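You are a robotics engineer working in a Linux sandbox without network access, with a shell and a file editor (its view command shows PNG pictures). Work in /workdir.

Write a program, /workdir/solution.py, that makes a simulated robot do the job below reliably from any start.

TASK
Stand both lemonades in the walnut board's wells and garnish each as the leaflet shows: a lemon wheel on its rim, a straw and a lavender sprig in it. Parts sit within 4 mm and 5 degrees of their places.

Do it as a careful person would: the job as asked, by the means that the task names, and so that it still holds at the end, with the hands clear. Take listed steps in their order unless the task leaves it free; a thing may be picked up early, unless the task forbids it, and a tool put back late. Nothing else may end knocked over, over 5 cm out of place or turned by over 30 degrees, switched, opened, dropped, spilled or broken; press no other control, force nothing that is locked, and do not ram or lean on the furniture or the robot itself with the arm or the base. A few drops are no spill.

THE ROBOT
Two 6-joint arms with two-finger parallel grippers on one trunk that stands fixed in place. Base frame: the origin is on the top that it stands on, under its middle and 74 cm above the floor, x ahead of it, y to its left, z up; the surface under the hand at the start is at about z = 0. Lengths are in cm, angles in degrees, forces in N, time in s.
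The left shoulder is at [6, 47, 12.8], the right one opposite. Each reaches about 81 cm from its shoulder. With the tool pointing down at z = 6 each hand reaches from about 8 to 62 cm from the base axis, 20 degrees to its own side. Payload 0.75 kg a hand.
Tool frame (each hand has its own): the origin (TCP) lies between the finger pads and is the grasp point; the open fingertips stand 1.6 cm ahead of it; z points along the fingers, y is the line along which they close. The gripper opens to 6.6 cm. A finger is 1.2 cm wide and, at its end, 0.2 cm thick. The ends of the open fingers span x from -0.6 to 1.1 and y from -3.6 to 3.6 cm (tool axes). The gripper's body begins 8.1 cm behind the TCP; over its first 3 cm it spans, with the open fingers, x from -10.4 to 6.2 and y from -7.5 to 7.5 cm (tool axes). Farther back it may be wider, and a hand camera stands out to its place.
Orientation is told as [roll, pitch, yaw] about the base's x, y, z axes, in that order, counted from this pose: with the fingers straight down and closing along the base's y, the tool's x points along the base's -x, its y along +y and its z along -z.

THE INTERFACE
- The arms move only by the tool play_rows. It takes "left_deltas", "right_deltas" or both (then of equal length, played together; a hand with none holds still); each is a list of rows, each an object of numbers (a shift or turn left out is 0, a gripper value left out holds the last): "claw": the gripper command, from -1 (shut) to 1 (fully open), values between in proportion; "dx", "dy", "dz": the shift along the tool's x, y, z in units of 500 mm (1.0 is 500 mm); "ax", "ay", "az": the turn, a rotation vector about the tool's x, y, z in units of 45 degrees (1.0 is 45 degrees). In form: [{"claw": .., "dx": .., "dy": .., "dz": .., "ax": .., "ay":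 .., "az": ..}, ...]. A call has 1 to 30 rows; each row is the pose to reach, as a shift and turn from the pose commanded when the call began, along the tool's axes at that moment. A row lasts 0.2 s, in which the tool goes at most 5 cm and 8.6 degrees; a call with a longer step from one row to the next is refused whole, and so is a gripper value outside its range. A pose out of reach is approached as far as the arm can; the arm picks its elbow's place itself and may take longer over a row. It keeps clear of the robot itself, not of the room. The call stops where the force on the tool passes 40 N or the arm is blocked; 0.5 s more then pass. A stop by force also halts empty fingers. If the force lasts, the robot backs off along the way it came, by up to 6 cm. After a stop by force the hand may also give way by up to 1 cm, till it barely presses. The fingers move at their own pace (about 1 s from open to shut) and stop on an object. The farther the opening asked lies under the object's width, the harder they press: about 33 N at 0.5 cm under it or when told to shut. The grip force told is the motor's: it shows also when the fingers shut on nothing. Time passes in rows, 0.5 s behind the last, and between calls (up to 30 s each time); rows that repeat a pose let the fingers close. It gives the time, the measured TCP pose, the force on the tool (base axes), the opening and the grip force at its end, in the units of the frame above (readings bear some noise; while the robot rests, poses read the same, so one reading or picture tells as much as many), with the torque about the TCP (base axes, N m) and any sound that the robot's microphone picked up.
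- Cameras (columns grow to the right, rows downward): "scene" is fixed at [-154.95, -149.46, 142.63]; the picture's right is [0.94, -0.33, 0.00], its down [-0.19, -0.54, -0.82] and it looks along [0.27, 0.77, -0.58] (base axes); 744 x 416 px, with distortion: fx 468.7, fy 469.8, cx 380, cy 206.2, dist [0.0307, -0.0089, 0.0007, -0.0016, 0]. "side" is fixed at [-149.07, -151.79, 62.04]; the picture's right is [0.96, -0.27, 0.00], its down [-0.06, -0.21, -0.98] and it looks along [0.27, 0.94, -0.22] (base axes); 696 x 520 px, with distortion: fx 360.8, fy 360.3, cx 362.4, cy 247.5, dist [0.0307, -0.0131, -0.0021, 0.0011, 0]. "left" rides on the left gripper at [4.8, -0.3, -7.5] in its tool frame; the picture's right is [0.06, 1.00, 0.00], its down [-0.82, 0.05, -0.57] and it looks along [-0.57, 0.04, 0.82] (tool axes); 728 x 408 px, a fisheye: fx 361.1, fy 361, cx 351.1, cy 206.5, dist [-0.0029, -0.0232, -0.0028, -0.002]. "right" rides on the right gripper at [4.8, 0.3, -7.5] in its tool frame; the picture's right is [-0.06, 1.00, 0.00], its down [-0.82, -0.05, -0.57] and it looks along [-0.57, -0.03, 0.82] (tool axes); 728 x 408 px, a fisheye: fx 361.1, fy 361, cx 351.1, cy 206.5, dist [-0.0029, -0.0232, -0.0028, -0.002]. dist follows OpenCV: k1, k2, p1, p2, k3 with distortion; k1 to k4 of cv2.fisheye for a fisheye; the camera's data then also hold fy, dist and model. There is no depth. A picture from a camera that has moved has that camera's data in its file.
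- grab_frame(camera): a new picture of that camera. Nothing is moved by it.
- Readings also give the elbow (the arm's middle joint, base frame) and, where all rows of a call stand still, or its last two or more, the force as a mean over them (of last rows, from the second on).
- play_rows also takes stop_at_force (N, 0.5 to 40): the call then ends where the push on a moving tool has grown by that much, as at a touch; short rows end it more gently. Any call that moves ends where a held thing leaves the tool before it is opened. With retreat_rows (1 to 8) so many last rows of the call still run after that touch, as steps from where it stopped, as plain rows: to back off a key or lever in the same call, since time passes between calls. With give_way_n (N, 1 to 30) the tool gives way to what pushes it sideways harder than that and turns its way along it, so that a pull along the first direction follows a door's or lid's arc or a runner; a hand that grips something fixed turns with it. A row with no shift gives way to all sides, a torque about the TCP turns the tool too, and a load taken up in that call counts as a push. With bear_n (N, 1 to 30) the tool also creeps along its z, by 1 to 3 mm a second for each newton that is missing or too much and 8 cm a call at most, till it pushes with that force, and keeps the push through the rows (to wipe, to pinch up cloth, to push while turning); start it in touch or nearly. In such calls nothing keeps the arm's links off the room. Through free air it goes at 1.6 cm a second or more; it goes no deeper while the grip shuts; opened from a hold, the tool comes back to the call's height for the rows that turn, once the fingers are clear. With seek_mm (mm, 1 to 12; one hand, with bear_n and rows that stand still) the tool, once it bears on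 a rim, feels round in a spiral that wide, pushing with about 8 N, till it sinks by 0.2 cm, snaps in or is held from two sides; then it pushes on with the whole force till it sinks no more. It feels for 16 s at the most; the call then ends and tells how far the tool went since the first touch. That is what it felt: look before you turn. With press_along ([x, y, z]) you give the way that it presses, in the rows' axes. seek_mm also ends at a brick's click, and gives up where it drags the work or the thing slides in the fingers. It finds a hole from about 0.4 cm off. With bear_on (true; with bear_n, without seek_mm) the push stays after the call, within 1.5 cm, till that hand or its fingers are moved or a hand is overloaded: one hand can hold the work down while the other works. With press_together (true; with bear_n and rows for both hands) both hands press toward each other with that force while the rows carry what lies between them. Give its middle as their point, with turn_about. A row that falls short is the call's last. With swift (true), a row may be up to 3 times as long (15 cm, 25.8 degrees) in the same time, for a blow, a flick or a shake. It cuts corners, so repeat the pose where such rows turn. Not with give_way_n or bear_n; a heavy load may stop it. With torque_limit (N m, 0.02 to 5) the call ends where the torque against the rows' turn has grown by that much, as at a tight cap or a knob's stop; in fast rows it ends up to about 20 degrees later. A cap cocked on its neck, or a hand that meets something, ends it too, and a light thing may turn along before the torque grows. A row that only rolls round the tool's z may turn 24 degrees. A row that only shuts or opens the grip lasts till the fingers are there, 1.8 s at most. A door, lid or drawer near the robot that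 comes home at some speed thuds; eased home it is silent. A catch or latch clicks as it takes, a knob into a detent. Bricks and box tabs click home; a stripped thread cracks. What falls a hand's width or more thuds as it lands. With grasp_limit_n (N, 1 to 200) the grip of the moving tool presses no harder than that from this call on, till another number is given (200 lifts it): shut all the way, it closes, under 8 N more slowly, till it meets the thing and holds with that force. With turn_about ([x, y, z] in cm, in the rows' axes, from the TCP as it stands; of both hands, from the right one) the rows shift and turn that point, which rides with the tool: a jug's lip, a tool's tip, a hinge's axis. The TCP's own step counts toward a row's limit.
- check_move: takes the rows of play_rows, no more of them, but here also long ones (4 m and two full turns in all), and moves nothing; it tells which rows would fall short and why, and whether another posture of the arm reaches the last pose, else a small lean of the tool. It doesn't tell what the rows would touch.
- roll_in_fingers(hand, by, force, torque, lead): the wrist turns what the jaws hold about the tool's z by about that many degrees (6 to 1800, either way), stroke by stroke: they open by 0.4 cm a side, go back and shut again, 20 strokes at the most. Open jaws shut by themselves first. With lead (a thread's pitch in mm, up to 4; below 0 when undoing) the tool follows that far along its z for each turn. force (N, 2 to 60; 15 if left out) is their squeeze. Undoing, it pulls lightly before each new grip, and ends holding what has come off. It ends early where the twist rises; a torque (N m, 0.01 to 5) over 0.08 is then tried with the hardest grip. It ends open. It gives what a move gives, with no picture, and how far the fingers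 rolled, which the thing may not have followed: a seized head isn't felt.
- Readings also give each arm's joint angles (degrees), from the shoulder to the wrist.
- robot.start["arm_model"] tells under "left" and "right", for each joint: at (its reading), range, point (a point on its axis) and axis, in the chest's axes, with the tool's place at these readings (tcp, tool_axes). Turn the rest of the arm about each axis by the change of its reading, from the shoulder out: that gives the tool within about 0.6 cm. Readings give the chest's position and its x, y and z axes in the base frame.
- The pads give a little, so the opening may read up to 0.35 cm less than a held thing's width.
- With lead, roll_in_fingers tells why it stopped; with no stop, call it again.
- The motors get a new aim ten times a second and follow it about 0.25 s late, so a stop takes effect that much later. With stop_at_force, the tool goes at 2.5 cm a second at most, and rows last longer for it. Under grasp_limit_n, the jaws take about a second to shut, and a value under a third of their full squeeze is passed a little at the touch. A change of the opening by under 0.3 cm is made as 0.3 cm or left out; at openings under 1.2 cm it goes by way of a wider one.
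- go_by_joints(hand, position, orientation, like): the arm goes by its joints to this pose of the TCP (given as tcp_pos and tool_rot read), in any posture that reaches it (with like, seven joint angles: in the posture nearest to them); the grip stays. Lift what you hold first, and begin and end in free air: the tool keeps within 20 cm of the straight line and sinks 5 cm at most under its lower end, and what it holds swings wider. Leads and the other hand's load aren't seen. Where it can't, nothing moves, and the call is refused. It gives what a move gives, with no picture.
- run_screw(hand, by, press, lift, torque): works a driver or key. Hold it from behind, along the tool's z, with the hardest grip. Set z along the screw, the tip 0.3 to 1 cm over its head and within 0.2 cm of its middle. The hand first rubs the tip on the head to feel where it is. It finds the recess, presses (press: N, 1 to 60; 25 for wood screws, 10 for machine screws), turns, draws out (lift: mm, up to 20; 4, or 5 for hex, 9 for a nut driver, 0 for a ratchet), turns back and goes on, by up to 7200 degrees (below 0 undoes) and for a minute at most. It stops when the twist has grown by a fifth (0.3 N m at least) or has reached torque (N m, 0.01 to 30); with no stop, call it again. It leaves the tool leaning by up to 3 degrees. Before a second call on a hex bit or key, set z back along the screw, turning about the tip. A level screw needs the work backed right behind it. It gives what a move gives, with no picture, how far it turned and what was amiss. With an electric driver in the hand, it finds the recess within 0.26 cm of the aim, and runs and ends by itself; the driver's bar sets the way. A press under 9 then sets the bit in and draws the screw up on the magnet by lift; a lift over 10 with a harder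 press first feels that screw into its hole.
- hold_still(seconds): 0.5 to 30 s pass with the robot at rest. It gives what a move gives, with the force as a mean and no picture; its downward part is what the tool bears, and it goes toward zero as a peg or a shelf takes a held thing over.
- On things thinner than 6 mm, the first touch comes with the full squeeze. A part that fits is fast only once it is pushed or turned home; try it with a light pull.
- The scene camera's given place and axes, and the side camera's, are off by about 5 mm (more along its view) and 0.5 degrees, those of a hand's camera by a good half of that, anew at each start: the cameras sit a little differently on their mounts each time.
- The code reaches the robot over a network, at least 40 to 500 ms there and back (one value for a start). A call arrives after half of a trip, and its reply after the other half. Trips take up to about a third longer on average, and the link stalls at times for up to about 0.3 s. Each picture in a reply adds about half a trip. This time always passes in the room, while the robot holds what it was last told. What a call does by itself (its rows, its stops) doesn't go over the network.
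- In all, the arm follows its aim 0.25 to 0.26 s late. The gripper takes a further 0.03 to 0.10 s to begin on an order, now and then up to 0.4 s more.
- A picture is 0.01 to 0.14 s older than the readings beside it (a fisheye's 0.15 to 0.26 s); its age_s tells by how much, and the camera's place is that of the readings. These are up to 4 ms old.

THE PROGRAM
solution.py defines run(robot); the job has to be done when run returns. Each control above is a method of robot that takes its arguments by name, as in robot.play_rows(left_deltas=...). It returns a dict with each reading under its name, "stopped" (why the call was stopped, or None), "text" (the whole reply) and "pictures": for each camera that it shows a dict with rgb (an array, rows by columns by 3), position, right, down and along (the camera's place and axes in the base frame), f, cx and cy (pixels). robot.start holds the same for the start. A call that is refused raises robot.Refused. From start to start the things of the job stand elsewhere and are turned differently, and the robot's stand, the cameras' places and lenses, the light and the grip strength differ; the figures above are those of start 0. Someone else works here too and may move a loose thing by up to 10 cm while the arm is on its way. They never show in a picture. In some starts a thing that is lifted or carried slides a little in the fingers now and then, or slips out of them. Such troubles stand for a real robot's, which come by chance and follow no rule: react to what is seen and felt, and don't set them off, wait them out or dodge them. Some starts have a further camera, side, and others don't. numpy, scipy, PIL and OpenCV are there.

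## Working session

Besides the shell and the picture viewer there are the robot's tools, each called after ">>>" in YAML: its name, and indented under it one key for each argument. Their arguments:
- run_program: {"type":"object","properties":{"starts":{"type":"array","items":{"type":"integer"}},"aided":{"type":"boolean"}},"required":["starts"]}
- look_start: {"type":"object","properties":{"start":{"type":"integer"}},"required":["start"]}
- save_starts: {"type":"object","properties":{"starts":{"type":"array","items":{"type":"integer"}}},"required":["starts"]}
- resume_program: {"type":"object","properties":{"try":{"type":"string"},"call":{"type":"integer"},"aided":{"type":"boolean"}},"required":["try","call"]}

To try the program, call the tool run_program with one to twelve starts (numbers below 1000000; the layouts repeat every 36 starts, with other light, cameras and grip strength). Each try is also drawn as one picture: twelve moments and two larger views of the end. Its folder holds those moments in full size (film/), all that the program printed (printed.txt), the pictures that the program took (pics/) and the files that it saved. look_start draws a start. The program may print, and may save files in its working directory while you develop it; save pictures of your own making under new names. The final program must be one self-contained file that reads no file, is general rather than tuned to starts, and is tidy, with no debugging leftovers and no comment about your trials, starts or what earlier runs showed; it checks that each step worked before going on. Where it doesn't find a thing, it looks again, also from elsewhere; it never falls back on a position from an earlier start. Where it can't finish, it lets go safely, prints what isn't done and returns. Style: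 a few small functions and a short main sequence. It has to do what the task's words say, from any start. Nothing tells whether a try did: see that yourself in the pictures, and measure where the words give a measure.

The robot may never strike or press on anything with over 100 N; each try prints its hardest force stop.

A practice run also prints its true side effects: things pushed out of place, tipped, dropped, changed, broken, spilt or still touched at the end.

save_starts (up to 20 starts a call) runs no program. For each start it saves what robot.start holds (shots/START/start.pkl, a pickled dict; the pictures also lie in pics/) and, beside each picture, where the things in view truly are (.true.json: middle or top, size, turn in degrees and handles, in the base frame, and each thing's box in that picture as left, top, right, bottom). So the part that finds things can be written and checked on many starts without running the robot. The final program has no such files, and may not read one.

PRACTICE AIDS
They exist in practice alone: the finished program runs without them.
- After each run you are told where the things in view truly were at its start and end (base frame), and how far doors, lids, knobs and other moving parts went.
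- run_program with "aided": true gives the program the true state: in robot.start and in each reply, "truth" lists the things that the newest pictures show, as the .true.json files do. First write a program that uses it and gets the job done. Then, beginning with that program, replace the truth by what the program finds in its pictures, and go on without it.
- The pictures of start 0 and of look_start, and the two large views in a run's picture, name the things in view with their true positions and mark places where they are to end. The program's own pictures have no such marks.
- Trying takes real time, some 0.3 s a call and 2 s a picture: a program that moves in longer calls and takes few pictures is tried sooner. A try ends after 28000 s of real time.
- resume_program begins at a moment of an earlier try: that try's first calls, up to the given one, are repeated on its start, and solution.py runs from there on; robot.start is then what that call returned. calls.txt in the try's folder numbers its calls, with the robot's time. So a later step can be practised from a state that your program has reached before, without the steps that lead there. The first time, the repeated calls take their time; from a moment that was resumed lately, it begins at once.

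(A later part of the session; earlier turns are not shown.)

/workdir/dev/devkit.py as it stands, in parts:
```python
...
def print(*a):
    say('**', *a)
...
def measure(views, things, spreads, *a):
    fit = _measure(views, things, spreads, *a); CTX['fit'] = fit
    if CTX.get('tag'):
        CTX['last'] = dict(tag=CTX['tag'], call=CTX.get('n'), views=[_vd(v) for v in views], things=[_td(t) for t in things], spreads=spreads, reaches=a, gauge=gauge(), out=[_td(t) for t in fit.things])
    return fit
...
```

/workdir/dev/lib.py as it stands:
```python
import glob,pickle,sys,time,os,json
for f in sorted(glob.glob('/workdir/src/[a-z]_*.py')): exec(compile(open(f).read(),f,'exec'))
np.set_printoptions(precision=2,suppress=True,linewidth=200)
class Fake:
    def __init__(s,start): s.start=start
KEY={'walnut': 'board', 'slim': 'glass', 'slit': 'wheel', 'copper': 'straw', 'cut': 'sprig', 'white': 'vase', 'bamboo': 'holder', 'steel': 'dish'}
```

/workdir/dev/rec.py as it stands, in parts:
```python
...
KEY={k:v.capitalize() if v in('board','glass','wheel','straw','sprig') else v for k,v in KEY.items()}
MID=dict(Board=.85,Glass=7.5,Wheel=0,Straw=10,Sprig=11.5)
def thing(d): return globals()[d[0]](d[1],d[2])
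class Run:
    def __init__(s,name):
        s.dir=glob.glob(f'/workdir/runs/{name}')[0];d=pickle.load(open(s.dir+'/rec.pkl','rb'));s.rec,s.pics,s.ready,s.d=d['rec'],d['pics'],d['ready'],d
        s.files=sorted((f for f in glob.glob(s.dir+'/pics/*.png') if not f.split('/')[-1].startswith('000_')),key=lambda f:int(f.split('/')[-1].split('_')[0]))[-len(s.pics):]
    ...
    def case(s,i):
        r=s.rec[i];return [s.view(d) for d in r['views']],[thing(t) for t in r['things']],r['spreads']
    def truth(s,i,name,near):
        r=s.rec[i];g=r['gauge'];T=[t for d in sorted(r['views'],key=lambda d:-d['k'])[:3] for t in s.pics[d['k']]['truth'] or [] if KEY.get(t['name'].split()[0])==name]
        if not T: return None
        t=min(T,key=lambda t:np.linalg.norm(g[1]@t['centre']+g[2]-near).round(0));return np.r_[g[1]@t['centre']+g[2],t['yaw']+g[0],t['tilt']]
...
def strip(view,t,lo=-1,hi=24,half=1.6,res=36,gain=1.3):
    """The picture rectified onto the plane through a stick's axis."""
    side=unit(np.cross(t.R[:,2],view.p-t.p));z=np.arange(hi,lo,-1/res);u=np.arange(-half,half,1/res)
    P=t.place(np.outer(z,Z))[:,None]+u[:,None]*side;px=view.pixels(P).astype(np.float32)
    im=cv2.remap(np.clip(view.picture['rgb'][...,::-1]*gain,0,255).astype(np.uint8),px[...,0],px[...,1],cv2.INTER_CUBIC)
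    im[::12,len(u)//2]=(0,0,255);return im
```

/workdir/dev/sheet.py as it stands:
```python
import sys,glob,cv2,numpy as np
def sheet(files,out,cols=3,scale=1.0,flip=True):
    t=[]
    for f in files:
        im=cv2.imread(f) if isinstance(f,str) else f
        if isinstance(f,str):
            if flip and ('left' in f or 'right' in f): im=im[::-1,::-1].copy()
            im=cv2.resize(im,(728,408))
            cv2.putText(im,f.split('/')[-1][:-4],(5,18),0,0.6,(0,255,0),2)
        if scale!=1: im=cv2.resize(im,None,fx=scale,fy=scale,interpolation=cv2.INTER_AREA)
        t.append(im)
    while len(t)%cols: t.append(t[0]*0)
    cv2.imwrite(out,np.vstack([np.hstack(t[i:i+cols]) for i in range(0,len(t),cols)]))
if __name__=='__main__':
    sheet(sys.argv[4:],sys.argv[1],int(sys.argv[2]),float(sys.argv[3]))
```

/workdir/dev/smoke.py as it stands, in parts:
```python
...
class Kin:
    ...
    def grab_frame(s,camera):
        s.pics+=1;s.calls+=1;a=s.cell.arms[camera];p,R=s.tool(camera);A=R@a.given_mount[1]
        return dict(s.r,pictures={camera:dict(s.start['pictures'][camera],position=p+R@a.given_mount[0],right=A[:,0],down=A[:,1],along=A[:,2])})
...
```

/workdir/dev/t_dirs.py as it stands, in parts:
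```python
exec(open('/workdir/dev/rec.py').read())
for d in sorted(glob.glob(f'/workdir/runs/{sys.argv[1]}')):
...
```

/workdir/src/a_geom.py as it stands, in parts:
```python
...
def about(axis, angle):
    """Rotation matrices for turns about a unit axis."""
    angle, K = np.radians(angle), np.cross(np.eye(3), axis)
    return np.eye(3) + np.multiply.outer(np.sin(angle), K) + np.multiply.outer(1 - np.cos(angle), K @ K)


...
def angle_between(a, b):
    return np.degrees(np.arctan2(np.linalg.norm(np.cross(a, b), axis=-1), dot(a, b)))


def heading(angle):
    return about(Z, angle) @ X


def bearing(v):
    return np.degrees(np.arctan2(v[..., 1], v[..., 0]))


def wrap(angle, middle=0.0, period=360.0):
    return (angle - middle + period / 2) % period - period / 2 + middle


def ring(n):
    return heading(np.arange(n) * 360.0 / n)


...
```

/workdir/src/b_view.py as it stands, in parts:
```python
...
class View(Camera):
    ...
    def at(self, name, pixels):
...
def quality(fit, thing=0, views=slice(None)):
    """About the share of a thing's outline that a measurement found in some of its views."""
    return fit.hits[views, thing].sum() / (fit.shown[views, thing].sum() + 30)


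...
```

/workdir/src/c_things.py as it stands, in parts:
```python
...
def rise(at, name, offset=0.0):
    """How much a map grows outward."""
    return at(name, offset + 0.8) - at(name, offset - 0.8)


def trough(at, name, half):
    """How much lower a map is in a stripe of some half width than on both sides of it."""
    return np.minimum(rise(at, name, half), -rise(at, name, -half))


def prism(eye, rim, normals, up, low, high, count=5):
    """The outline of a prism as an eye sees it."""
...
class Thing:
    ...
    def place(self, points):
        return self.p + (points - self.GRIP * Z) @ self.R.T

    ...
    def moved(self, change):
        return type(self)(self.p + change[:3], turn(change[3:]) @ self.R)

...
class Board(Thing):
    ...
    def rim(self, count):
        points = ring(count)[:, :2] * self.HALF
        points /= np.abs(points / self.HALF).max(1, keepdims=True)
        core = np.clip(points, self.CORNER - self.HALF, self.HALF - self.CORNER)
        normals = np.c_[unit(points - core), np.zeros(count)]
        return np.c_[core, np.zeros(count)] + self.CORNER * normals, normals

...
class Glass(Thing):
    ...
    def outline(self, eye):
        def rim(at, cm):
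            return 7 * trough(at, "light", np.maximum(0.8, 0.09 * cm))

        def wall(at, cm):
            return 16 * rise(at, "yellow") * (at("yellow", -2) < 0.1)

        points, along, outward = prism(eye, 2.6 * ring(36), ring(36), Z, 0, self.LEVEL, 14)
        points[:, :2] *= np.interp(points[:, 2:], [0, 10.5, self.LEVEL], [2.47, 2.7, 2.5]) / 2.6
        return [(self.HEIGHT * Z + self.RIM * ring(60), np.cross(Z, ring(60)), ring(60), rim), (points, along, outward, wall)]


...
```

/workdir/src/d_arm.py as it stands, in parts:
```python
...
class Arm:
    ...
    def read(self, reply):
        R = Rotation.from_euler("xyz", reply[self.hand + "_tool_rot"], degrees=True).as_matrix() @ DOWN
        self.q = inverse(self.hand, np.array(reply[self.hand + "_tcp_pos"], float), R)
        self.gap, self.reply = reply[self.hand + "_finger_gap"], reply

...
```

View /tmp/a.png

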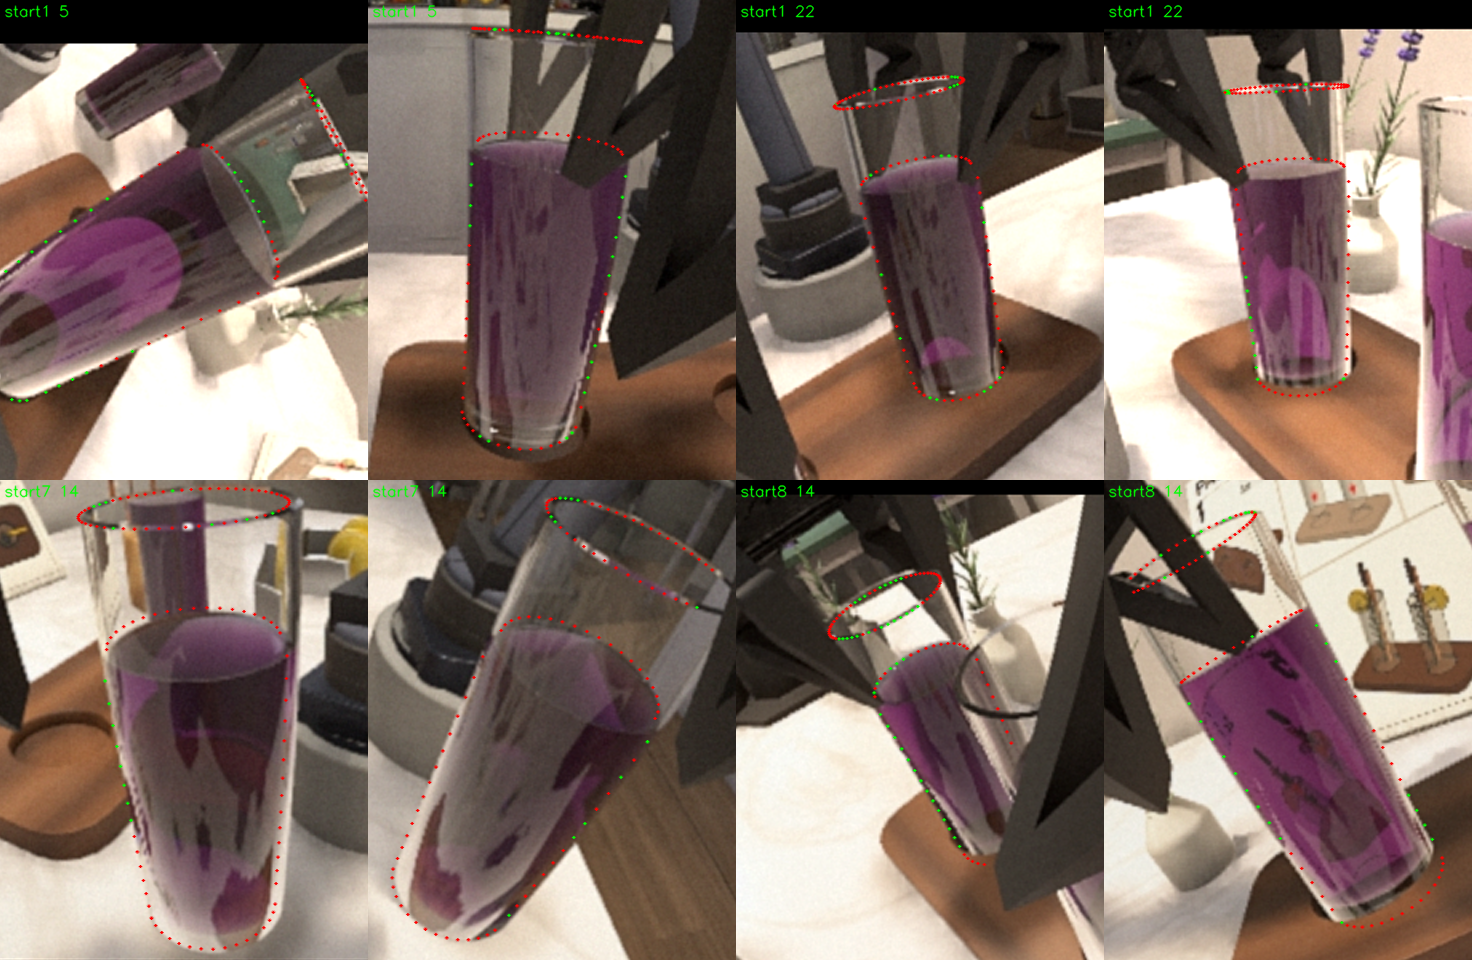

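```bash
cd /workdir; cat > dev/bench.py <<'E'
exec(open('/workdir/dev/rec.py').read())
def cases(pattern,name,tags=('compare',),first=True,every=1,limit=10**9):
    out=[]
    for d in sorted(glob.glob(f'/workdir/runs/{pattern}')):
        if not os.path.exists(d+'/rec.pkl'): continue
        R=Run(d.split('/')[-1]);mine=[]
        for i,r in enumerate(R.rec):
            if r['tag'] in tags and r.get('things') and r.get('gauge'):
                names=[t[0] for t in r['things']]
                if name in (names[:1] if first else names[1:]): mine.append((R,i,names.index(name)))
        out+=mine[::every][:limit]
    return out
def bench(C,name,show=False,jitter=0):
    E=[];rng=np.random.default_rng(0)
    for R,i,j in C:
        if not hasattr(R,'memo'): R.memo={}
        if i not in R.memo: R.memo[i]=R.case(i)
        views,things,sp=R.memo[i];things=[thing(t) for t in R.rec[i]['things']]
        if jitter: things[j]=things[j].moved(np.r_[rng.normal(size=3)*jitter,0,0,0])
        fit=measure(views,things,sp,*R.rec[i]['reaches']);t=fit.things[j];m=t.place(MID[name]*Z);T=R.truth(i,name,m)
        if T is None: continue
        E.append(np.r_[m-T[:3],angle_between(t.R[:,2],Z)-T[4],quality(fit,j),wrap(bearing(t.R[:,0])-T[3],0,180)])
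        if show: print(R.dir[-10:],i,E[-1])
    E=np.array(E);xy=np.hypot(E[:,0],E[:,1])
    print('n',len(E),'xy rms %.3f p90 %.2f max %.2f'%(np.sqrt(np.mean(xy**2)),np.percentile(xy,90),xy.max()),'z %.3f+-%.3f max %.2f'%(E[:,2].mean(),E[:,2].std(),np.abs(E[:,2]).max()),'tilt rms %.2f'%np.sqrt(np.mean(E[:,3]**2)),'q',np.percentile(E[:,4],[0,10,50]),*(['yaw rms %.1f'%np.sqrt(np.mean(E[:,5]**2))] if name=='Wheel' else []),flush=True)
    return E
E
cat > /tmp/g.py <<'E'
exec(open('/workdir/dev/bench.py').read())
C=cases('021_*','Glass',limit=8)+cases('025_*','Glass',limit=3)
t=time.time();bench(C,'Glass');print(time.time()-t)
# mean cross profiles at true poses
ims=[]
for R,i,j in C[::7]:
    views,things,sp=R.memo[i];fit=measure(views,things,sp,*R.rec[i]['reaches']);g=fit.things[0]
    for v in fit.views[:2]: ims.append(strip(v,g,lo=-2,hi=17,half=3.6,res=22,gain=1.2))
sheet(ims,'/tmp/a.png',9)
E
python3 /tmp/g.py
```

```text
n 65 xy rms 0.150 p90 0.21 max 0.35 z 0.057+-0.107 max 0.35 tilt rms 0.80 q [0.17 0.2  0.24]
22.74718427658081
```

View /tmp/a.png

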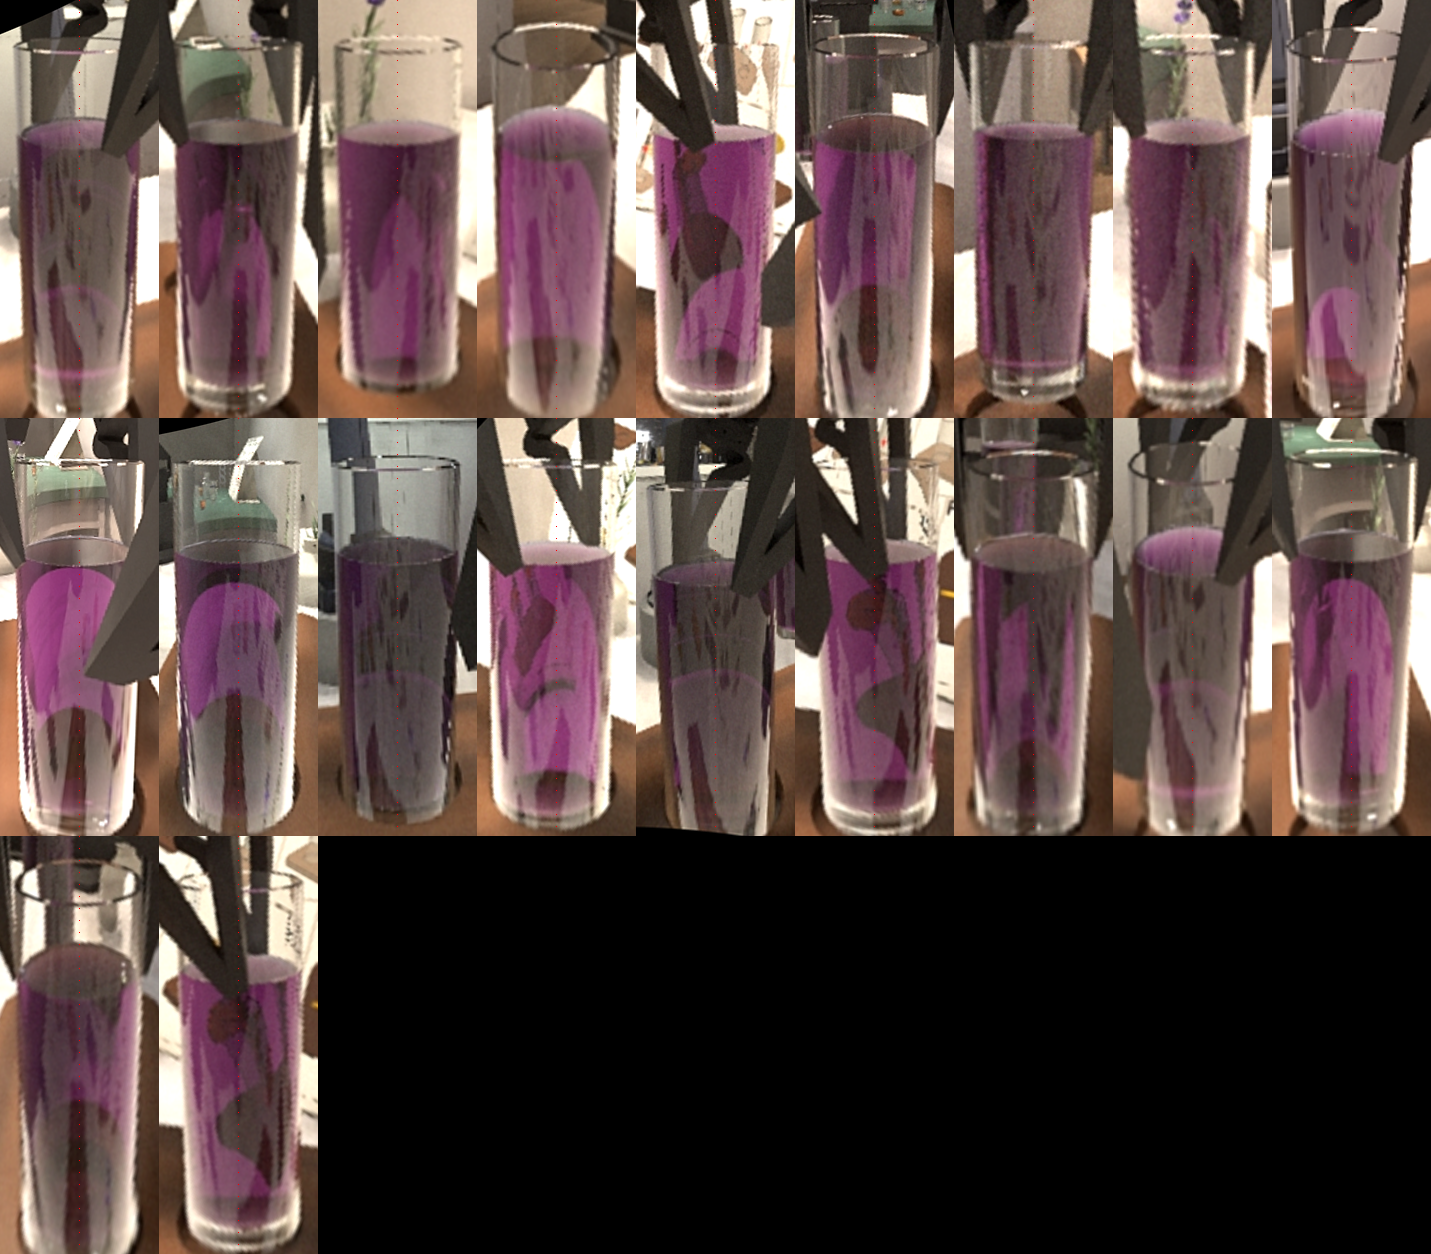

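```bash
cd /workdir; cat > /tmp/g.py <<'E'
exec(open('/workdir/dev/bench.py').read())
C=cases('021_*','Glass',limit=8)+cases('025_*','Glass',limit=3)
def mk(rimf,wallf,top=True,r=(2.47,2.7,2.5),hi=None,lvl=None):
    def outline(self,eye):
        points, along, outward = prism(eye, 2.6 * ring(36), ring(36), Z, 0, self.LEVEL, 14)
        keep=(points[:,2]<self.LEVEL-.01)|top
        points[:, :2] *= np.interp(points[:, 2:], [0, 10.5, self.LEVEL], r) / 2.6
        c=[(self.HEIGHT * Z + self.RIM * ring(60), np.cross(Z, ring(60)), ring(60), rimf), (points[keep], along[keep], outward[keep], wallf)]
        return c
    Glass.outline=outline
rim0=lambda at,cm:7*trough(at,'light',np.maximum(.8,.09*cm))
def rim1(at,cm):
    h=np.maximum(.8,.09*cm);a,b=rise(at,'light',h),-rise(at,'light',-h)
    return 9*np.maximum(np.minimum(a,b),np.minimum(-a,-b))
w0=lambda at,cm:16*rise(at,'yellow')*(at('yellow',-2)<.1)
def step(at,o=0): return np.hypot(6*rise(at,'light',o),16*rise(at,'yellow',o))
w1=lambda at,cm:(16*np.maximum(rise(at,'yellow'),0)+6*np.maximum(rise(at,'light'),0))
w2=lambda at,cm:step(at)-np.maximum(step(at,2.5),step(at,4))
w3=lambda at,cm:(16*np.maximum(rise(at,'yellow'),0)+6*np.abs(rise(at,'light')))*(at('yellow',2.5)>-.05)-np.maximum(step(at,2.5),step(at,4))*.7
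w4=lambda at,cm:w3(at,cm)*(at('yellow',-.8*cm)<.15)
V=dict(a=(rim1,w0),b=(rim1,w1),c=(rim1,w2),d=(rim1,w3),e=(rim1,w4),f=(rim1,w4,False))
for k in sys.argv[1]:
    mk(*V[k]);print(k,end=' ');bench(C,'Glass')
E
python3 /tmp/g.py abc & python3 /tmp/g.py def > /tmp/o2; wait; cat /tmp/o2
```

```text
a n 65 xy rms 0.144 p90 0.21 max 0.24 z 0.061+-0.085 max 0.32 tilt rms 0.54 q [0.26 0.3  0.37]
b n 65 xy rms 0.133 p90 0.20 max 0.30 z 0.051+-0.082 max 0.31 tilt rms 0.55 q [0.34 0.39 0.45]
c n 65 xy rms 0.127 p90 0.20 max 0.27 z 0.066+-0.080 max 0.37 tilt rms 0.48 q [0.29 0.36 0.42]
d n 65 xy rms 0.117 p90 0.18 max 0.23 z 0.058+-0.073 max 0.29 tilt rms 0.45 q [0.33 0.38 0.44]
e n 65 xy rms 0.117 p90 0.18 max 0.23 z 0.059+-0.074 max 0.29 tilt rms 0.45 q [0.33 0.38 0.44]
f n 65 xy rms 0.125 p90 0.19 max 0.29 z 0.098+-0.079 max 0.35 tilt rms 0.54 q [0.33 0.38 0.47]
```

```bash
cd /workdir; python3 - <<'E'
import re
s=open('src/c_things.py').read()
old=s[s.index('        def rim(at, cm):\n            return 7 * trough'):s.index('        points, along, outward = prism(eye, 2.6')]
new='''        def rim(at, cm):
            outer, inner = (side * rise(at, "light", side * np.maximum(0.8, 0.09 * cm)) for side in (1, -1))
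            return 9 * np.minimum(np.abs(outer), np.abs(inner)) * (outer * inner > 0)

        def wall(at, cm):
            beyond = np.max([np.hypot(6 * rise(at, "light", d), 16 * rise(at, "yellow", d)) for d in (2.5, 4)], 0)
            step = 16 * np.maximum(rise(at, "yellow"), 0) + 6 * np.abs(rise(at, "light"))
            return step * (at("yellow", 2.5) > -0.05) - 0.7 * beyond

'''
open('src/c_things.py','w').write(s.replace(old,new))
E
cat > /tmp/g.py <<'E'
exec(open('/workdir/dev/bench.py').read())
def null(C,name):
    Q=[];rng=np.random.default_rng(0)
    for R,i,j in C:
        views,things,sp=R.memo[i];things=[thing(t) for t in R.rec[i]['things']]
        things[j]=things[j].moved(np.r_[heading(rng.uniform(0,360))*rng.uniform(4,8),0,0,0])
        fit=measure(views,things,sp,*R.rec[i]['reaches']);Q.append(quality(fit,j))
    print('   null q',np.percentile(Q,[10,50,90,100]))
for name in sys.argv[1:]:
    for tag in ('sight','compare'):
        C=cases('021_*',name,(tag,),every=2 if name!='Sprig' else 3,limit=5);print(name,tag,end=' ');bench(C,name);null(C,name)
E
python3 /tmp/g.py Glass Wheel & python3 /tmp/g.py Straw Sprig > /tmp/o2; wait; cat /tmp/o2
```

```text
Glass sight n 30 xy rms 0.246 p90 0.35 max 0.57 z 0.053+-0.137 max 0.29 tilt rms 0.34 q [0.33 0.47 0.55]
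   null q [0.06 0.11 0.15 0.24]
Glass compare n 33 xy rms 0.112 p90 0.16 max 0.22 z 0.052+-0.074 max 0.29 tilt rms 0.49 q [0.33 0.38 0.44]
   null q [0.11 0.16 0.2  0.25]
Wheel sight n 30 xy rms 0.234 p90 0.36 max 0.41 z -0.031+-0.140 max 0.60 tilt rms 2.36 q [0.18 0.39 0.53] yaw rms 2.8
   null q [0.   0.09 0.19 0.33]
Wheel compare n 26 xy rms 0.200 p90 0.31 max 0.46 z -0.018+-0.104 max 0.42 tilt rms 3.06 q [0.2  0.34 0.47] yaw rms 1.2
   null q [0.03 0.07 0.19 0.29]
Straw sight n 34 xy rms 0.172 p90 0.24 max 0.43 z -0.082+-0.115 max 0.44 tilt rms 0.39 q [0.58 0.67 0.77]
   null q [0.   0.12 0.31 0.83]
Straw compare n 29 xy rms 0.148 p90 0.20 max 0.33 z 0.035+-0.113 max 0.25 tilt rms 0.42 q [0.47 0.67 0.75]
   null q [0.03 0.14 0.62 0.72]
Sprig sight n 25 xy rms 0.245 p90 0.34 max 0.60 z -0.209+-0.149 max 0.58 tilt rms 0.59 q [0.45 0.54 0.65]
   null q [0.   0.02 0.26 0.32]
Sprig compare n 25 xy rms 0.227 p90 0.21 max 0.81 z 0.074+-0.117 max 0.30 tilt rms 0.79 q [0.29 0.45 0.65]
   null q [0.   0.15 0.23 0.24]
```

```bash
cd /workdir; cat > dev/judge.py <<'E'
exec(open('/workdir/dev/rec.py').read())
def last_truth(R):
    """newest sighting of each thing on the board"""
    b=[t for p in R.pics for t in p['truth'] or [] if 'board' in t['name']][-1];B=about(Z,wrap(b['yaw'],90,180));out={}
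    for p in R.pics:
        seen={}
        for t in p['truth'] or []:
            k=KEY.get(t['name'].split()[0]);v=(np.array(t['centre'])-np.r_[b['centre'][:2],0])@B
            if k in('Glass','Wheel','Straw','Sprig') and abs(v[0])<12 and abs(v[1])<5 and v[2]<dict(Glass=9.5,Wheel=16.5,Straw=12.5,Sprig=14)[k]:
                s=np.sign(v[0]);out[k,int(s<0)]=(np.array([v[0]*s-6,-v[1],v[2]]),t['tilt'],wrap(t['yaw']-b['yaw'],0,180))
    return out
GOAL=dict(Glass=(0,0,8.3),Wheel=(2.8,0,15.4),Straw=(-.6,.7,12),Sprig=(-.6,-.7,13.5))
if __name__=='__main__':
  for name in sys.argv[1:]:
    for d in sorted(glob.glob(f'/workdir/runs/{name}')):
        if not os.path.exists(d+'/rec.pkl'): continue
        R=Run(d.split('/')[-1]);T=last_truth(R);print(d.split('/')[-1])
        for k in GOAL:
            print('  ',k,*['%s d %.2f t%d%s |'%(np.round(T[k,w][0]-GOAL[k],1),np.linalg.norm(T[k,w][0]-GOAL[k]),T[k,w][1],' y%d'%T[k,w][2] if k=='Wheel' else '') if (k,w) in T else '- |' for w in (0,1)])
E
python3 dev/judge.py '021_*' | grep -E 'start|Glass|Wheel'; grep -E 'Wheel|\*\*|!!|grip' runs/021_start3/out.txt | awk '$1<900' | cut -c1-175 | sed -n 8,90p
```

```text
021_start0
   Glass [-0.1 -0.   0. ] d 0.09 t0 | [0.1 0.1 0. ] d 0.16 t0 |
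   Wheel [-0.2  0.2  0. ] d 0.26 t2 y-1 | [0.  0.2 0. ] d 0.21 t2 y1 |
021_start1
   Glass [0.  0.1 0. ] d 0.10 t0 | [0.1 0.1 0. ] d 0.14 t0 |
   Wheel [-0.1  0.1  0. ] d 0.14 t2 y0 | - |
021_start2
   Glass [ 0.2 -0.2  0. ] d 0.28 t0 | [-0.1 -0.1  0. ] d 0.15 t0 |
   Wheel [0.  0.2 0. ] d 0.21 t2 y5 | [-0.3  0.   0. ] d 0.28 t2 y0 |
021_start3
   Glass [-0.1  0.2  0. ] d 0.21 t0 | [ 0.1 -0.2  0. ] d 0.22 t0 |
   Wheel [-0.4  1.4  0. ] d 1.43 t2 y-14 | [ 0.7 -0.2  0.8] d 1.10 t5 y2 |
021_start4
   Glass [-0.2 -0.1  0. ] d 0.19 t0 | [-0.  -0.1  0. ] d 0.05 t0 |
   Wheel [-0.3 -0.2  0. ] d 0.33 t2 y0 | [-0.2 -0.3  0. ] d 0.36 t2 y3 |
021_start7
   Glass [-0.  -0.2  0. ] d 0.16 t0 | [ 0.  -0.2  0. ] d 0.16 t0 |
   Wheel [-0.1 -0.2  0. ] d 0.21 t2 y-2 | [-0.2 -0.1  0. ] d 0.25 t2 y2 |
021_start8
   Glass [-0.1 -0.   0. ] d 0.13 t0 | [ 0.1 -0.2  0. ] d 0.23 t0 |
   Wheel [-0.2 -0.1  0. ] d 0.21 t2 y-1 | [-0.  -0.3  0. ] d 0.26 t2 y4 |
 262   610 p67    grip 0 left [  7.4   26.83  12.58 -60.7   30.67   0.69] F [-0.3, -0.5, 1.1] gap 5.52
 306   699 p76    grip 6.6 left [ 18.01  10.54  13.43 -73.06  31.53   1.75] F [-1.3, 1.4, -1.2] gap 6.6
 316   720 p79  ADVANCE Wheel 0 {}
 323   740 p81    sight #21 Wheel at [ 19.42 -20.85   3.1 ] tilt 0.59 yaw 12.6 | err [-0.21  0.27 -0.1 ] true tilt 0 yawerr 3.9 | q 39:79/28:65 sd 0.07 0.48
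 327   751 p82    sight #22 Wheel at [ 19.42 -21.07   3.1 ] tilt 0.52 yaw 9.3 | err [-0.21  0.05 -0.1 ] true tilt 0 yawerr 0.6 | q 46:66/44:79/33:65 sd 0.09 0.48
 330   756 p83    sight #23 Wheel at [ 19.52 -20.98   3.24] tilt 0.40 yaw 9.4 | err [-0.11  0.14  0.04] true tilt 0 yawerr 0.8 | q 58:64/54:66/43:79/33:65 sd 0.06 0.48
 333   760 p84    sight #24 Wheel at [ 19.47 -20.97   3.12] tilt 0.66 yaw 9.1 | err [-0.16  0.15 -0.08] true tilt 0 yawerr 0.4 | q 51:65/58:64/49:66/44:79/32:65 sd 0.08 0.48
 340   776 p84    grip 0 right [ 19.34 -20.96   5.99   9.33  28.28  -0.66] F [-0.4, 1.2, -0.2] gap 0.62
 341   779 p84  ADVANCE Wheel 0 {}
 356   812 p87    compare #25 Wheel at [18.13 13.17 19.65] tilt 0.77 yaw 86.4 | err [-0.1  -0.01  0.05] true tilt 1 yawerr -0.2 | q 56:79/49:65/23:46 65:131/43:113/0:0 64:123/
 371   839 p90    compare #26 Wheel at [18.24 13.16 18.87] tilt 0.15 yaw 86.8 | err [ 0.02 -0.02 -0.13] true tilt 1 yawerr 0.1 | q 26:65/65:79/24:46 71:143/42:95/0:0 49:124/52
 372   842 p90  !! play_rows {'stopped': 'stopped in row 3 (right hand): the held thing left the tool; the commanded pose is now the measured one'}
 373   846 p90  ** the lemon wheel has slipped out of the fingers
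 410   936 p101 ADVANCE Wheel 0 {}
 417   954 p103   sight #27 Wheel at [ 20.4  -26.5    3.05] tilt 0.19 yaw 5.7 | err [-0.1   0.13 -0.15] true tilt 0 yawerr -3.0 | q 25:54/38:65 sd 0.10 0.48
 420   962 p104   sight #28 Wheel at [ 20.5 -26.6   3.1] tilt 0.68 yaw 7.1 | err [ 0.01  0.03 -0.1 ] true tilt 0 yawerr -1.5 | q 45:65/23:54/41:65 sd 0.08 0.49
 423   966 p105   sight #29 Wheel at [ 20.5  -26.56   3.09] tilt 1.00 yaw 6.7 | err [ 0.    0.06 -0.11] true tilt 0 yawerr -1.9 | q 41:51/46:65/23:54/42:65 sd 0.08 0.49
 426   970 p106   sight #30 Wheel at [ 20.49 -26.6    3.09] tilt 1.20 yaw 6.7 | err [-0.01  0.03 -0.11] true tilt 0 yawerr -2.0 | q 38:41/41:51/47:65/24:54/41:65 sd 0.08 0.49
 433   983 p106   grip 0 right [ 20.31 -26.38   6.02   7.19  34.81  -0.96] F [-3.1, 4.7, 26.2] gap 0.0
 434   984 p106 !! play_rows {'stopped': 'stopped in row 1 (right hand): the force on the tool passed its limit at 49 N (the readings are from after the stop); the commanded p
 434   984 p106   grip 6.6 right [ 20.61 -26.82   6.1    6.61  35.11  -1.66] F [0.6, 0.1, -0.5] gap 2.98
 435   988 p106 ** the fingers have missed the lemon wheel
 473  1095 p117 ADVANCE Wheel 0 {}
 480  1111 p119   sight #31 Wheel at [ 22.14 -25.48   2.3 ] tilt 0.43 yaw 3.3 | err [-0.16 -0.34 -0.6 ] true tilt 13 yawerr -4.4 | q 14:73/16:65 sd 0.13 0.50
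 480  1111 p119 ** the lemon wheel is not where it was
 514  1191 p130 ADVANCE Wheel 0 {}
 521  1206 p132   sight #32 Wheel at [ 22.67 -24.94   2.53] tilt 0.19 yaw 8.5 | err [ 0.37  0.2  -0.37] true tilt 13 yawerr 0.8 | q 17:65/14:65 sd 0.10 0.50
 521  1206 p132 ** the lemon wheel is not where it was
 556  1286 p143 ADVANCE Wheel 0 {}
 563  1303 p145   sight #33 Wheel at [ 22.79 -24.92   2.49] tilt 0.18 yaw 13.0 | err [ 0.48  0.22 -0.41] true tilt 13 yawerr 5.3 | q 15:79/21:65 sd 0.14 0.50
 566  1309 p146   sight #34 Wheel at [ 22.72 -24.99   2.47] tilt 0.38 yaw 7.2 | err [ 0.41  0.14 -0.43] true tilt 13 yawerr -0.4 | q 35:65/15:79/19:65 sd 0.09 0.50
 570  1316 p147   sight #35 Wheel at [ 22.6  -24.98   2.56] tilt 0.26 yaw 9.5 | err [ 0.29  0.16 -0.34] true tilt 13 yawerr 1.8 | q 51:62/44:65/13:79/21:65 sd 0.08 0.49
 573  1320 p148   sight #36 Wheel at [ 22.63 -24.92   2.57] tilt 0.66 yaw 9.1 | err [ 0.32  0.21 -0.33] true tilt 13 yawerr 1.4 | q 43:50/50:60/43:65/14:79/20:65 sd 0.06 0.50
 575  1324 p148 !! play_rows {'stopped': 'stopped in row 4 (right hand): the force on the tool passed its limit at 41 N (the readings are from after the stop); the commanded p
 576  1326 p148   grip 6.6 right [ 22.42 -24.1    6.35   9.17  36.27   1.61] F [0.6, 0.1, -0.8] gap 6.6
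 577  1330 p148 ** the right arm was stopped: stopped in row 4 (right hand): the force on the tool passed its limit at 41 N (the readings are from after the stop); the command
 577  1330 p148 ADVANCE Wheel 0 {}
 584  1345 p150   sight #37 Wheel at [ 23.05 -25.8    3.18] tilt 0.49 yaw 10.1 | err [-0.26 -1.36  0.28] true tilt 13 yawerr -1.5 | q 17:79/7:74 sd 0.12 0.50
 584  1345 p150 ** the lemon wheel is not where it was
 618  1438 p161 ADVANCE Wheel 1 {}
 625  1454 p163   sight #38 Wheel at [ 23.29 -24.     2.22] tilt 0.25 yaw 21.7 | err [-0.02  0.44 -0.68] true tilt 13 yawerr 10.0 | q 15:79/20:65 sd 0.10 0.50
 625  1454 p163 ** there is no room to take the lemon wheel
 625  1454 p163 ADVANCE Wheel 1 {}
 632  1469 p165   sight #39 Wheel at [ 23.52 -23.68   2.57] tilt 0.32 yaw 25.7 | err [ 0.21  0.77 -0.33] true tilt 13 yawerr 14.0 | q 7:40/10:79 sd 0.10 0.50
 632  1469 p165 ** the lemon wheel is not where it was
 667  1547 p176 ADVANCE Wheel 1 {}
 674  1566 p178   sight #40 Wheel at [ 23.44 -24.57   2.29] tilt 0.09 yaw 8.5 | err [ 0.13 -0.12 -0.61] true tilt 13 yawerr -3.2 | q 13:79/14:39 sd 0.14 0.50
 674  1566 p178 ** the lemon wheel is not where it was
 708  1649 p189 ADVANCE Wheel 1 {}
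 708  1649 p189 ** no lemon wheel is to be seen
 742  1734 p200 ADVANCE Wheel 1 {}
 749  1756 p202   sight #41 Wheel at [ 23.56 -24.29   2.62] tilt 0.07 yaw 10.5 | err [ 0.25  0.16 -0.28] true tilt 13 yawerr -1.2 | q 21:65/14:79 sd 0.10 0.50
 752  1764 p203   sight #42 Wheel at [ 23.65 -24.27   2.58] tilt 0.31 yaw 12.8 | err [ 0.34  0.17 -0.32] true tilt 13 yawerr 1.1 | q 40:65/17:65/15:79 sd 0.09 0.49
 755  1768 p204   sight #43 Wheel at [ 23.35 -24.26   2.92] tilt 0.93 yaw 12.9 | err [0.04 0.19 0.02] true tilt 13 yawerr 1.2 | q 44:64/48:65/23:65/17:79 sd 0.07 0.49
 758  1772 p205   sight #44 Wheel at [ 23.6  -24.21   2.67] tilt 1.84 yaw 12.3 | err [ 0.29  0.23 -0.23] true tilt 13 yawerr 0.6 | q 47:62/49:64/53:66/21:65/14:79 sd 0.06 0.49
 761  1782 p205   grip 0 right [ 23.36 -24.15   5.42  14.05  35.06  -2.6 ] F [-0.3, 0.4, 2.4] gap 0.9
 762  1785 p205   grip 6.6 right [ 23.41 -24.08   5.44  13.44  35.19  -1.99] F [0.6, 1.7, 0.7] gap 6.57
 763  1788 p205 ** the fingers have missed the lemon wheel
 797  1866 p216 ADVANCE Wheel 1 {}
 804  1883 p218   sight #45 Wheel at [ 23.13 -24.12   2.69] tilt 0.43 yaw 178.1 | err [ 0.42 -0.08 -0.21] true tilt 14 yawerr -7.6 | q 19:65/17:76 sd 0.10 0.50
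 807  1887 p219   sight #46 Wheel at [ 22.98 -23.9    2.53] tilt 0.85 yaw 4.8 | err [ 0.27  0.14 -0.37] true tilt 14 yawerr -0.8 | q 29:65/23:65/16:77 sd 0.08 0.50
 810  1892 p220   sight #47 Wheel at [ 23.02 -23.93   2.58] tilt 1.57 yaw 4.6 | err [ 0.31  0.11 -0.32] true tilt 14 yawerr -1.0 | q 45:64/34:65/23:65/14:76 sd 0.07 0.50
 813  1896 p221   sight #48 Wheel at [ 23.02 -23.95   2.61] tilt 2.77 yaw 3.6 | err [ 0.31  0.09 -0.29] true tilt 14 yawerr -2.1 | q 54:62/50:64/40:65/23:65/14:76 sd 0.06 0.50
 818  1910 p221   grip 0 right [ 22.8  -23.75   5.42   5.35  35.07  -3.29] F [0.4, -1.0, -0.4] gap 0.87
 819  1913 p221 ADVANCE Wheel 1 {}
 829  1936 p224   compare #49 Wheel at [16.89 -4.85 20.45] tilt 1.14 yaw 87.1 | err [ 0.07  0.35 -0.15] true tilt 16 yawerr -1.6 | q 9:79/11:65/27:39 83:139/39:79/18:80 67:124
 848  1967 p227   compare #50 Wheel at [17.22 -4.44 18.8 ] tilt 0.17 yaw 85.7 | err [ 0.2   0.37 -0.1 ] true tilt 16 yawerr -1.9 | q 15:65/10:79/33:40 30:79/84:139/18:86 66:12
 859  1990 p230   compare #51 Wheel at [17.   -4.59 15.86] tilt 0.64 yaw 86.5 | err [ 0.08  0.42 -0.34] true tilt 5 yawerr -2.2 | q 11:79/11:65/22:40 78:105/36:85/33:94 55:124
 859  1990 p230   misfit Wheel [0.51 0.67]
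 860  1994 p230 ** the lemon wheel did not go into its place
 867  2013 p230   grip 6.6 right [ 22.86 -23.68   5.48   4.84  35.3   -2.78] F [0.1, 0.6, 1.0] gap 6.6
 888  2070 p235   grip 0 right [ 34.74 -28.3   19.83  60.25  47.99   0.44] F [0.0, 0.4, 0.5] gap 0.68
```

```bash
cd /workdir; grep -H -E "left the tool|slipped|thud|sound" runs/*/out.txt | cut -c1-200; echo; awk '$1>=820 && $1<=905' runs/021_start4/out.txt | cut -c1-170 | head -40; python3 - <<'E'
exec(open('/workdir/dev/rec.py').read())
for d in sorted(glob.glob('/workdir/runs/02*')):
    if not os.path.exists(d+'/rec.pkl'): continue
    R=Run(d.split('/')[-1]);last={}
    for k,p in enumerate(R.pics):
        for t in p['truth'] or []:
            n=t['name'].split()[0]
            if n in('steel','bamboo','walnut','leaflet'):
                c=np.array(t['centre'])
                if n in last and np.abs(c-last[n][0]).max()>.25: print(d[-10:],n,'pic',last[n][1],'->',k,'call',p['call'],last[n][0],c,last[n][2],t['yaw'])
                last[n]=c,k,t['yaw']
            if n=='white':
                c=np.array(t['centre']);L=last.setdefault('v',[])
                if not any(np.abs(c-x).max()<.25 for x in L):
                    L.append(c)
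                    if len(L)>2: print(d[-10:],'vase',k,p['call'],L)
E
```

```text
runs/021_start3/out.txt: 372   842 p90  !! play_rows {'stopped': 'stopped in row 3 (right hand): the held thing left the tool; the commanded pose is now the measured one'}
runs/021_start3/out.txt: 373   846 p90  ** the lemon wheel has slipped out of the fingers
runs/021_start4/out.txt: 888  2037 p225 !! play_rows {'stopped': 'stopped in row 12 (left hand): the held thing left the tool; the commanded pose is now the measured one', 'heard': 'thud'}
runs/021_start4/out.txt: 889  2038 p225 ** the lavender sprig has slipped out of the fingers

 824  1866 p209   sight #84 Sprig at [16.93 -2.05 12.95] tilt 11.74 | err [ 0.1   0.1  -0.25] true tilt 12 | q 39:70/28:67 sd 0.14 0.73
 827  1872 p210   sight #85 Sprig at [16.95 -2.02 13.01] tilt 11.64 | err [ 0.12  0.13 -0.19] true tilt 12 | q 18:29/42:70/29:67 sd 0.11 0.72
 828  1875 p210    settle 1 ok [-0.11 -0.04 -0.08] [ 0.09  0.43 -0.33] F [0.6, 0.7, -0.5]
 830  1876 p211   sight #86 Sprig at [17.04 -1.95 13.04] tilt 11.55 | err [ 0.2   0.2  -0.16] true tilt 12 | q 19:28/20:29/41:70/31:67 sd 0.10 0.71
 831  1879 p211    settle 1 ok [-0.06 -0.01  0.12] [ 0.04 -0.06 -0.16] F [0.2, 0.2, 0.5]
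 833  1880 p212   sight #87 Sprig at [17.04 -1.96 13.06] tilt 11.70 | err [ 0.21  0.19 -0.14] true tilt 12 | q 21:28/19:28/21:29/37:70/29:67 sd 0.09 0.71
 835  1884 p212    settle 2 ok [ 0.   -0.   -0.05] [ 0.17  0.04 -0.17] F [-0.8, 0.9, -0.8]
 836  1890 p212   grip 0 left [  19.74   -1.65   23.71 -111.06   60.2   -19.86] F [-0.2, -0.5, -1.6] gap 0.91
 838  1898 p212 ADVANCE Straw 1 {}
 838  1898 p212  INSPECT
 847  1916 p215   compare #88 Straw at [16.   -2.84 11.08] tilt 0.26 | err [ 0.06 -0.09 -0.92] true tilt 0 | q 53:85/46:84/0:0 79:122/71:146/0:0 55:124/35:124/0:0 24:58/3
 847  1916 p215   misfit Straw [0.93 0.26]
 847  1916 p215 ADVANCE Straw 1 {'Str1': 0}
 847  1916 p215  PICK
 855  1940 p217   sight #89 Straw at [15.98 -2.8  11.93] tilt 0.39 | err [ 0.04 -0.05 -0.07] true tilt 0 | q 58:68/83:96 sd 0.14 0.31
 858  1946 p218   sight #90 Straw at [16.04 -2.82 11.8 ] tilt 0.44 | err [ 0.11 -0.07 -0.2 ] true tilt 0 | q 48:60/53:70/82:96 sd 0.12 0.30
 859  1949 p218    settle 1 ok [-0.03 -0.08 -0.24] [-0.45  0.02 -0.29] F [0.4, -1.0, -1.1]
 861  1951 p219   sight #91 Straw at [16.04 -2.75 11.84] tilt 0.36 | err [ 0.11 -0.01 -0.16] true tilt 0 | q 62:67/47:60/58:70/81:96 sd 0.13 0.30
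 863  1955 p219    settle 2 ok [-0.05 -0.09 -0.15] [-0.39  0.16 -0.  ] F [-0.2, -0.6, -0.9]
 865  1956 p220   sight #92 Straw at [16.02 -2.7  11.88] tilt 0.27 | err [ 0.09  0.05 -0.12] true tilt 0 | q 54:68/58:68/47:59/55:68/81:96 sd 0.12 0.30
 866  1958 p220    settle 1 ok [ 0.01 -0.04  0.05] [-0.21 -0.03  0.21] F [0.2, -0.3, -0.8]
 867  1964 p220   grip 0 right [16.01 -3.02 21.37 83.11 40.14 -0.63] F [-0.5, 0.5, 0.1] gap 0.68
 869  1972 p220 ADVANCE Straw 1 {}
 869  1972 p220  PLACE
 871  1976 p220    settle 1 ok [ 0.03  0.05 -0.02] [ 0.12  0.07 -0.13] F [-0.3, 1.5, 1.6]
 888  2037 p225 !! play_rows {'stopped': 'stopped in row 12 (left hand): the held thing left the tool; the commanded pose is now the measured one', 'heard': 'thud'}
 889  2038 p225 ** the lavender sprig has slipped out of the fingers
 889  2038 p225  SEARCH
 890  2042 p225  FIND_BOARD
 893  2047 p226 ADVANCE Straw 1 {}
 893  2047 p226  PLACE
 895  2051 p226    settle 1 ok [ 0.05  0.04 -0.11] [-0.07  0.09 -0.02] F [-0.3, -1.1, -1.5]
021_start3 steel pic 105 -> 106 call 440 [ 23.8 -23.3   1.8] [ 25.4 -21.8   1.8] -81.0 -82.0
021_start3 steel pic 147 -> 148 call 581 [ 25.4 -21.8   1.8] [ 26.4 -21.1   1.8] -82.0 -82.0
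021_start3 steel pic 204 -> 205 call 767 [ 26.4 -21.1   1.8] [ 25.7 -18.5   1.8] -82.0 -85.0
```

```bash
cd /workdir; awk '$1>=360 && $1<=376' runs/021_start3/out.txt | cut -c1-150;  awk '$1>=424 && $1<=435' runs/021_start3/out.txt | grep settle | cut -c1-150; python3 - <<'E'
exec(open('/workdir/dev/rec.py').read())
R=Run('021_start3');last=None
for k,p in enumerate(R.pics):
    for t in p['truth'] or []:
        if t['name'].startswith('slit') and t['centre'][1]>5 and k>80:
            s=(t['centre'],t['yaw'],t['tilt'])
            if s!=last: print(k,p['call'],s)
            last=s
for d in sorted(glob.glob('/workdir/runs/02*')):
    if not os.path.exists(d+'/rec.pkl'): continue
    R=Run(d.split('/')[-1]);L=[]
    for k,p in enumerate(R.pics):
        for t in p['truth'] or []:
            c=np.array(t['centre'])
            if t['name'].startswith('slim') and c[2]<7.6 and not any(np.abs(c-x).max()<.5 for x in L):
                L.append(c)
                if len(L)>2: print(d[-10:],'glass',k,p['call'],L)
E
```

```text
 362   822 p87     settle 6 NO [-0.06  0.11 -0.84] [-0.72  0.21 -0.  ] F [2.1, 8.8, 2.3]
 363   824 p87     settle 1 ok [-0.05 -0.03 -0.07] [-0.04 -0.08 -0.01] F [-0.3, -1.5, -2.6]
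 371   839 p90    compare #26 Wheel at [18.24 13.16 18.87] tilt 0.15 yaw 86.8 | err [ 0.02 -0.02 -0.13] true tilt 1 yawerr 0.1 | q 26:65/65:79/24:46 7
 372   842 p90  !! play_rows {'stopped': 'stopped in row 3 (right hand): the held thing left the tool; the commanded pose is now the measured one'}
 373   846 p90  ** the lemon wheel has slipped out of the fingers
 373   846 p90   SEARCH
 374   848 p90   FIND_BOARD
 424   969 p105    settle 1 ok [-0.04 -0.11  0.03] [-0.37  0.12 -0.07] F [-0.5, 0.3, -0.2]
 432   981 p106    settle 6 NO [0.07 0.26 0.2 ] [ 0.46 -0.13  0.13] F [-3.9, 6.1, 25.4]
84 351 ([18.5, 13.2, 19.7], 87.0, 1)
85 354 ([18.5, 13.2, 19.6], 87.0, 1)
87 366 ([18.5, 13.2, 18.8], 87.0, 1)
88 369 ([18.5, 13.2, 19.0], 87.0, 1)
90 377 ([18.5, 13.1, 15.4], 88.0, 2)
427 1663 ([18.9, 13.0, 15.4], 98.0, 2)
446 1733 ([18.9, 13.0, 15.4], 96.0, 2)
460 1781 ([19.1, 13.1, 15.4], 83.0, 2)
461 1784 ([19.2, 13.0, 15.4], 83.0, 2)
481 1849 ([19.8, 12.8, 15.4], 73.0, 2)
```

```bash
cd /workdir; cat > solution.py <<'E'
def run(robot):
    s = robot.start
    print({k: s.get(k) for k in ('time_s', 'right_tcp_pos', 'right_ft_force', 'left_finger_gap')})
    for cam in ('right',):
        r = robot.grab_frame(camera=cam)
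        print([(t['name'], t['centre'], t['yaw'], t['tilt']) for t in r.get('truth') or [] if t['name'][:4] in ('stee', 'slit')])
E
```

```text
(no output)
```

>>> resume_program:
  try: "021_start3"
  call: 427
  aided: true

```text
start 3: the program ran to its end; ended at 973 s after 1 calls; force stops 0; side effects: gn wheel2 broken; gn wheel2 is still touched; picture: runs/027_start3/film.png
truly, at the start (base frame, cm): walnut serving board middle [18.0, 4.5, 0.9], turned -93.0 degrees; slim lemonade glass middle [5.2, 10.1, 7.5], turned -68.0 degrees; slit lemon wheel middle [20.1, -21.1, 3.2], turned 9.0 degrees; copper straw middle [33.7, -22.4, 10.6], turned -70.0 degrees; cut lavender sprig middle [29.3, 18.6, 11.2], turned -89.0 degrees; slim lemonade glass middle [7.5, 26.5, 7.5], turned -72.0 degrees; slit lemon wheel middle [21.0, -26.6, 3.2], turned 9.0 degrees; copper straw middle [35.6, -27.7, 10.6], turned -70.0 degrees; cut lavender sprig middle [15.7, 32.7, 11.2], turned -91.0 degrees; leaflet middle [48.0, 12.8, 13.3], turned -103.0 degrees; white bud vase middle [28.6, 21.1, 3.5], turned -88.0 degrees; steel garnish dish middle [23.8, -23.3, 1.8], turned -81.0 degrees; bamboo straw holder middle [34.6, -25.0, 2.5], turned -70.0 degrees; white bud vase middle [14.6, 35.0, 3.5], turned -89.0 degrees
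truly, at the end (base frame, cm): walnut serving board middle [18.0, 4.5, 0.9], turned -93.0 degrees; slim lemonade glass middle [17.5, -1.6, 8.3], turned -36.0 degrees; slit lemon wheel middle [18.5, 13.1, 15.4], turned 88.0 degrees; copper straw middle [33.7, -22.4, 10.6], turned -70.0 degrees; cut lavender sprig middle [29.0, 18.5, 11.2], turned -88.0 degrees; slim lemonade glass middle [18.5, 10.4, 8.3], turned -84.0 degrees; slit lemon wheel middle [22.1, -26.1, 3.0], turned 6.0 degrees; copper straw middle [35.6, -27.7, 10.6], turned -70.0 degrees; cut lavender sprig middle [15.9, 32.7, 11.2], turned -92.0 degrees; steel garnish dish middle [24.8, -22.8, 1.8], turned -81.0 degrees; bamboo straw holder middle [34.6, -25.0, 2.5], turned -70.0 degrees; white bud vase middle [14.6, 35.0, 3.5], turned -89.0 degrees; white bud vase middle [28.6, 21.1, 3.5], turned -88.0 degrees
{'time_s': 972.6, 'right_tcp_pos': [19.46, -24.65, 6.7], 'right_ft_force': [-5.0, -2.8, 18.2], 'left_finger_gap': 6.6}
[('slit lemon wheel', [18.5, 13.1, 15.4], 88.0, 2), ('slit lemon wheel', [22.1, -26.1, 3.1], 6.0, 11), ('steel garnish dish', [24.8, -22.8, 1.8], -81.0, 0)]
```

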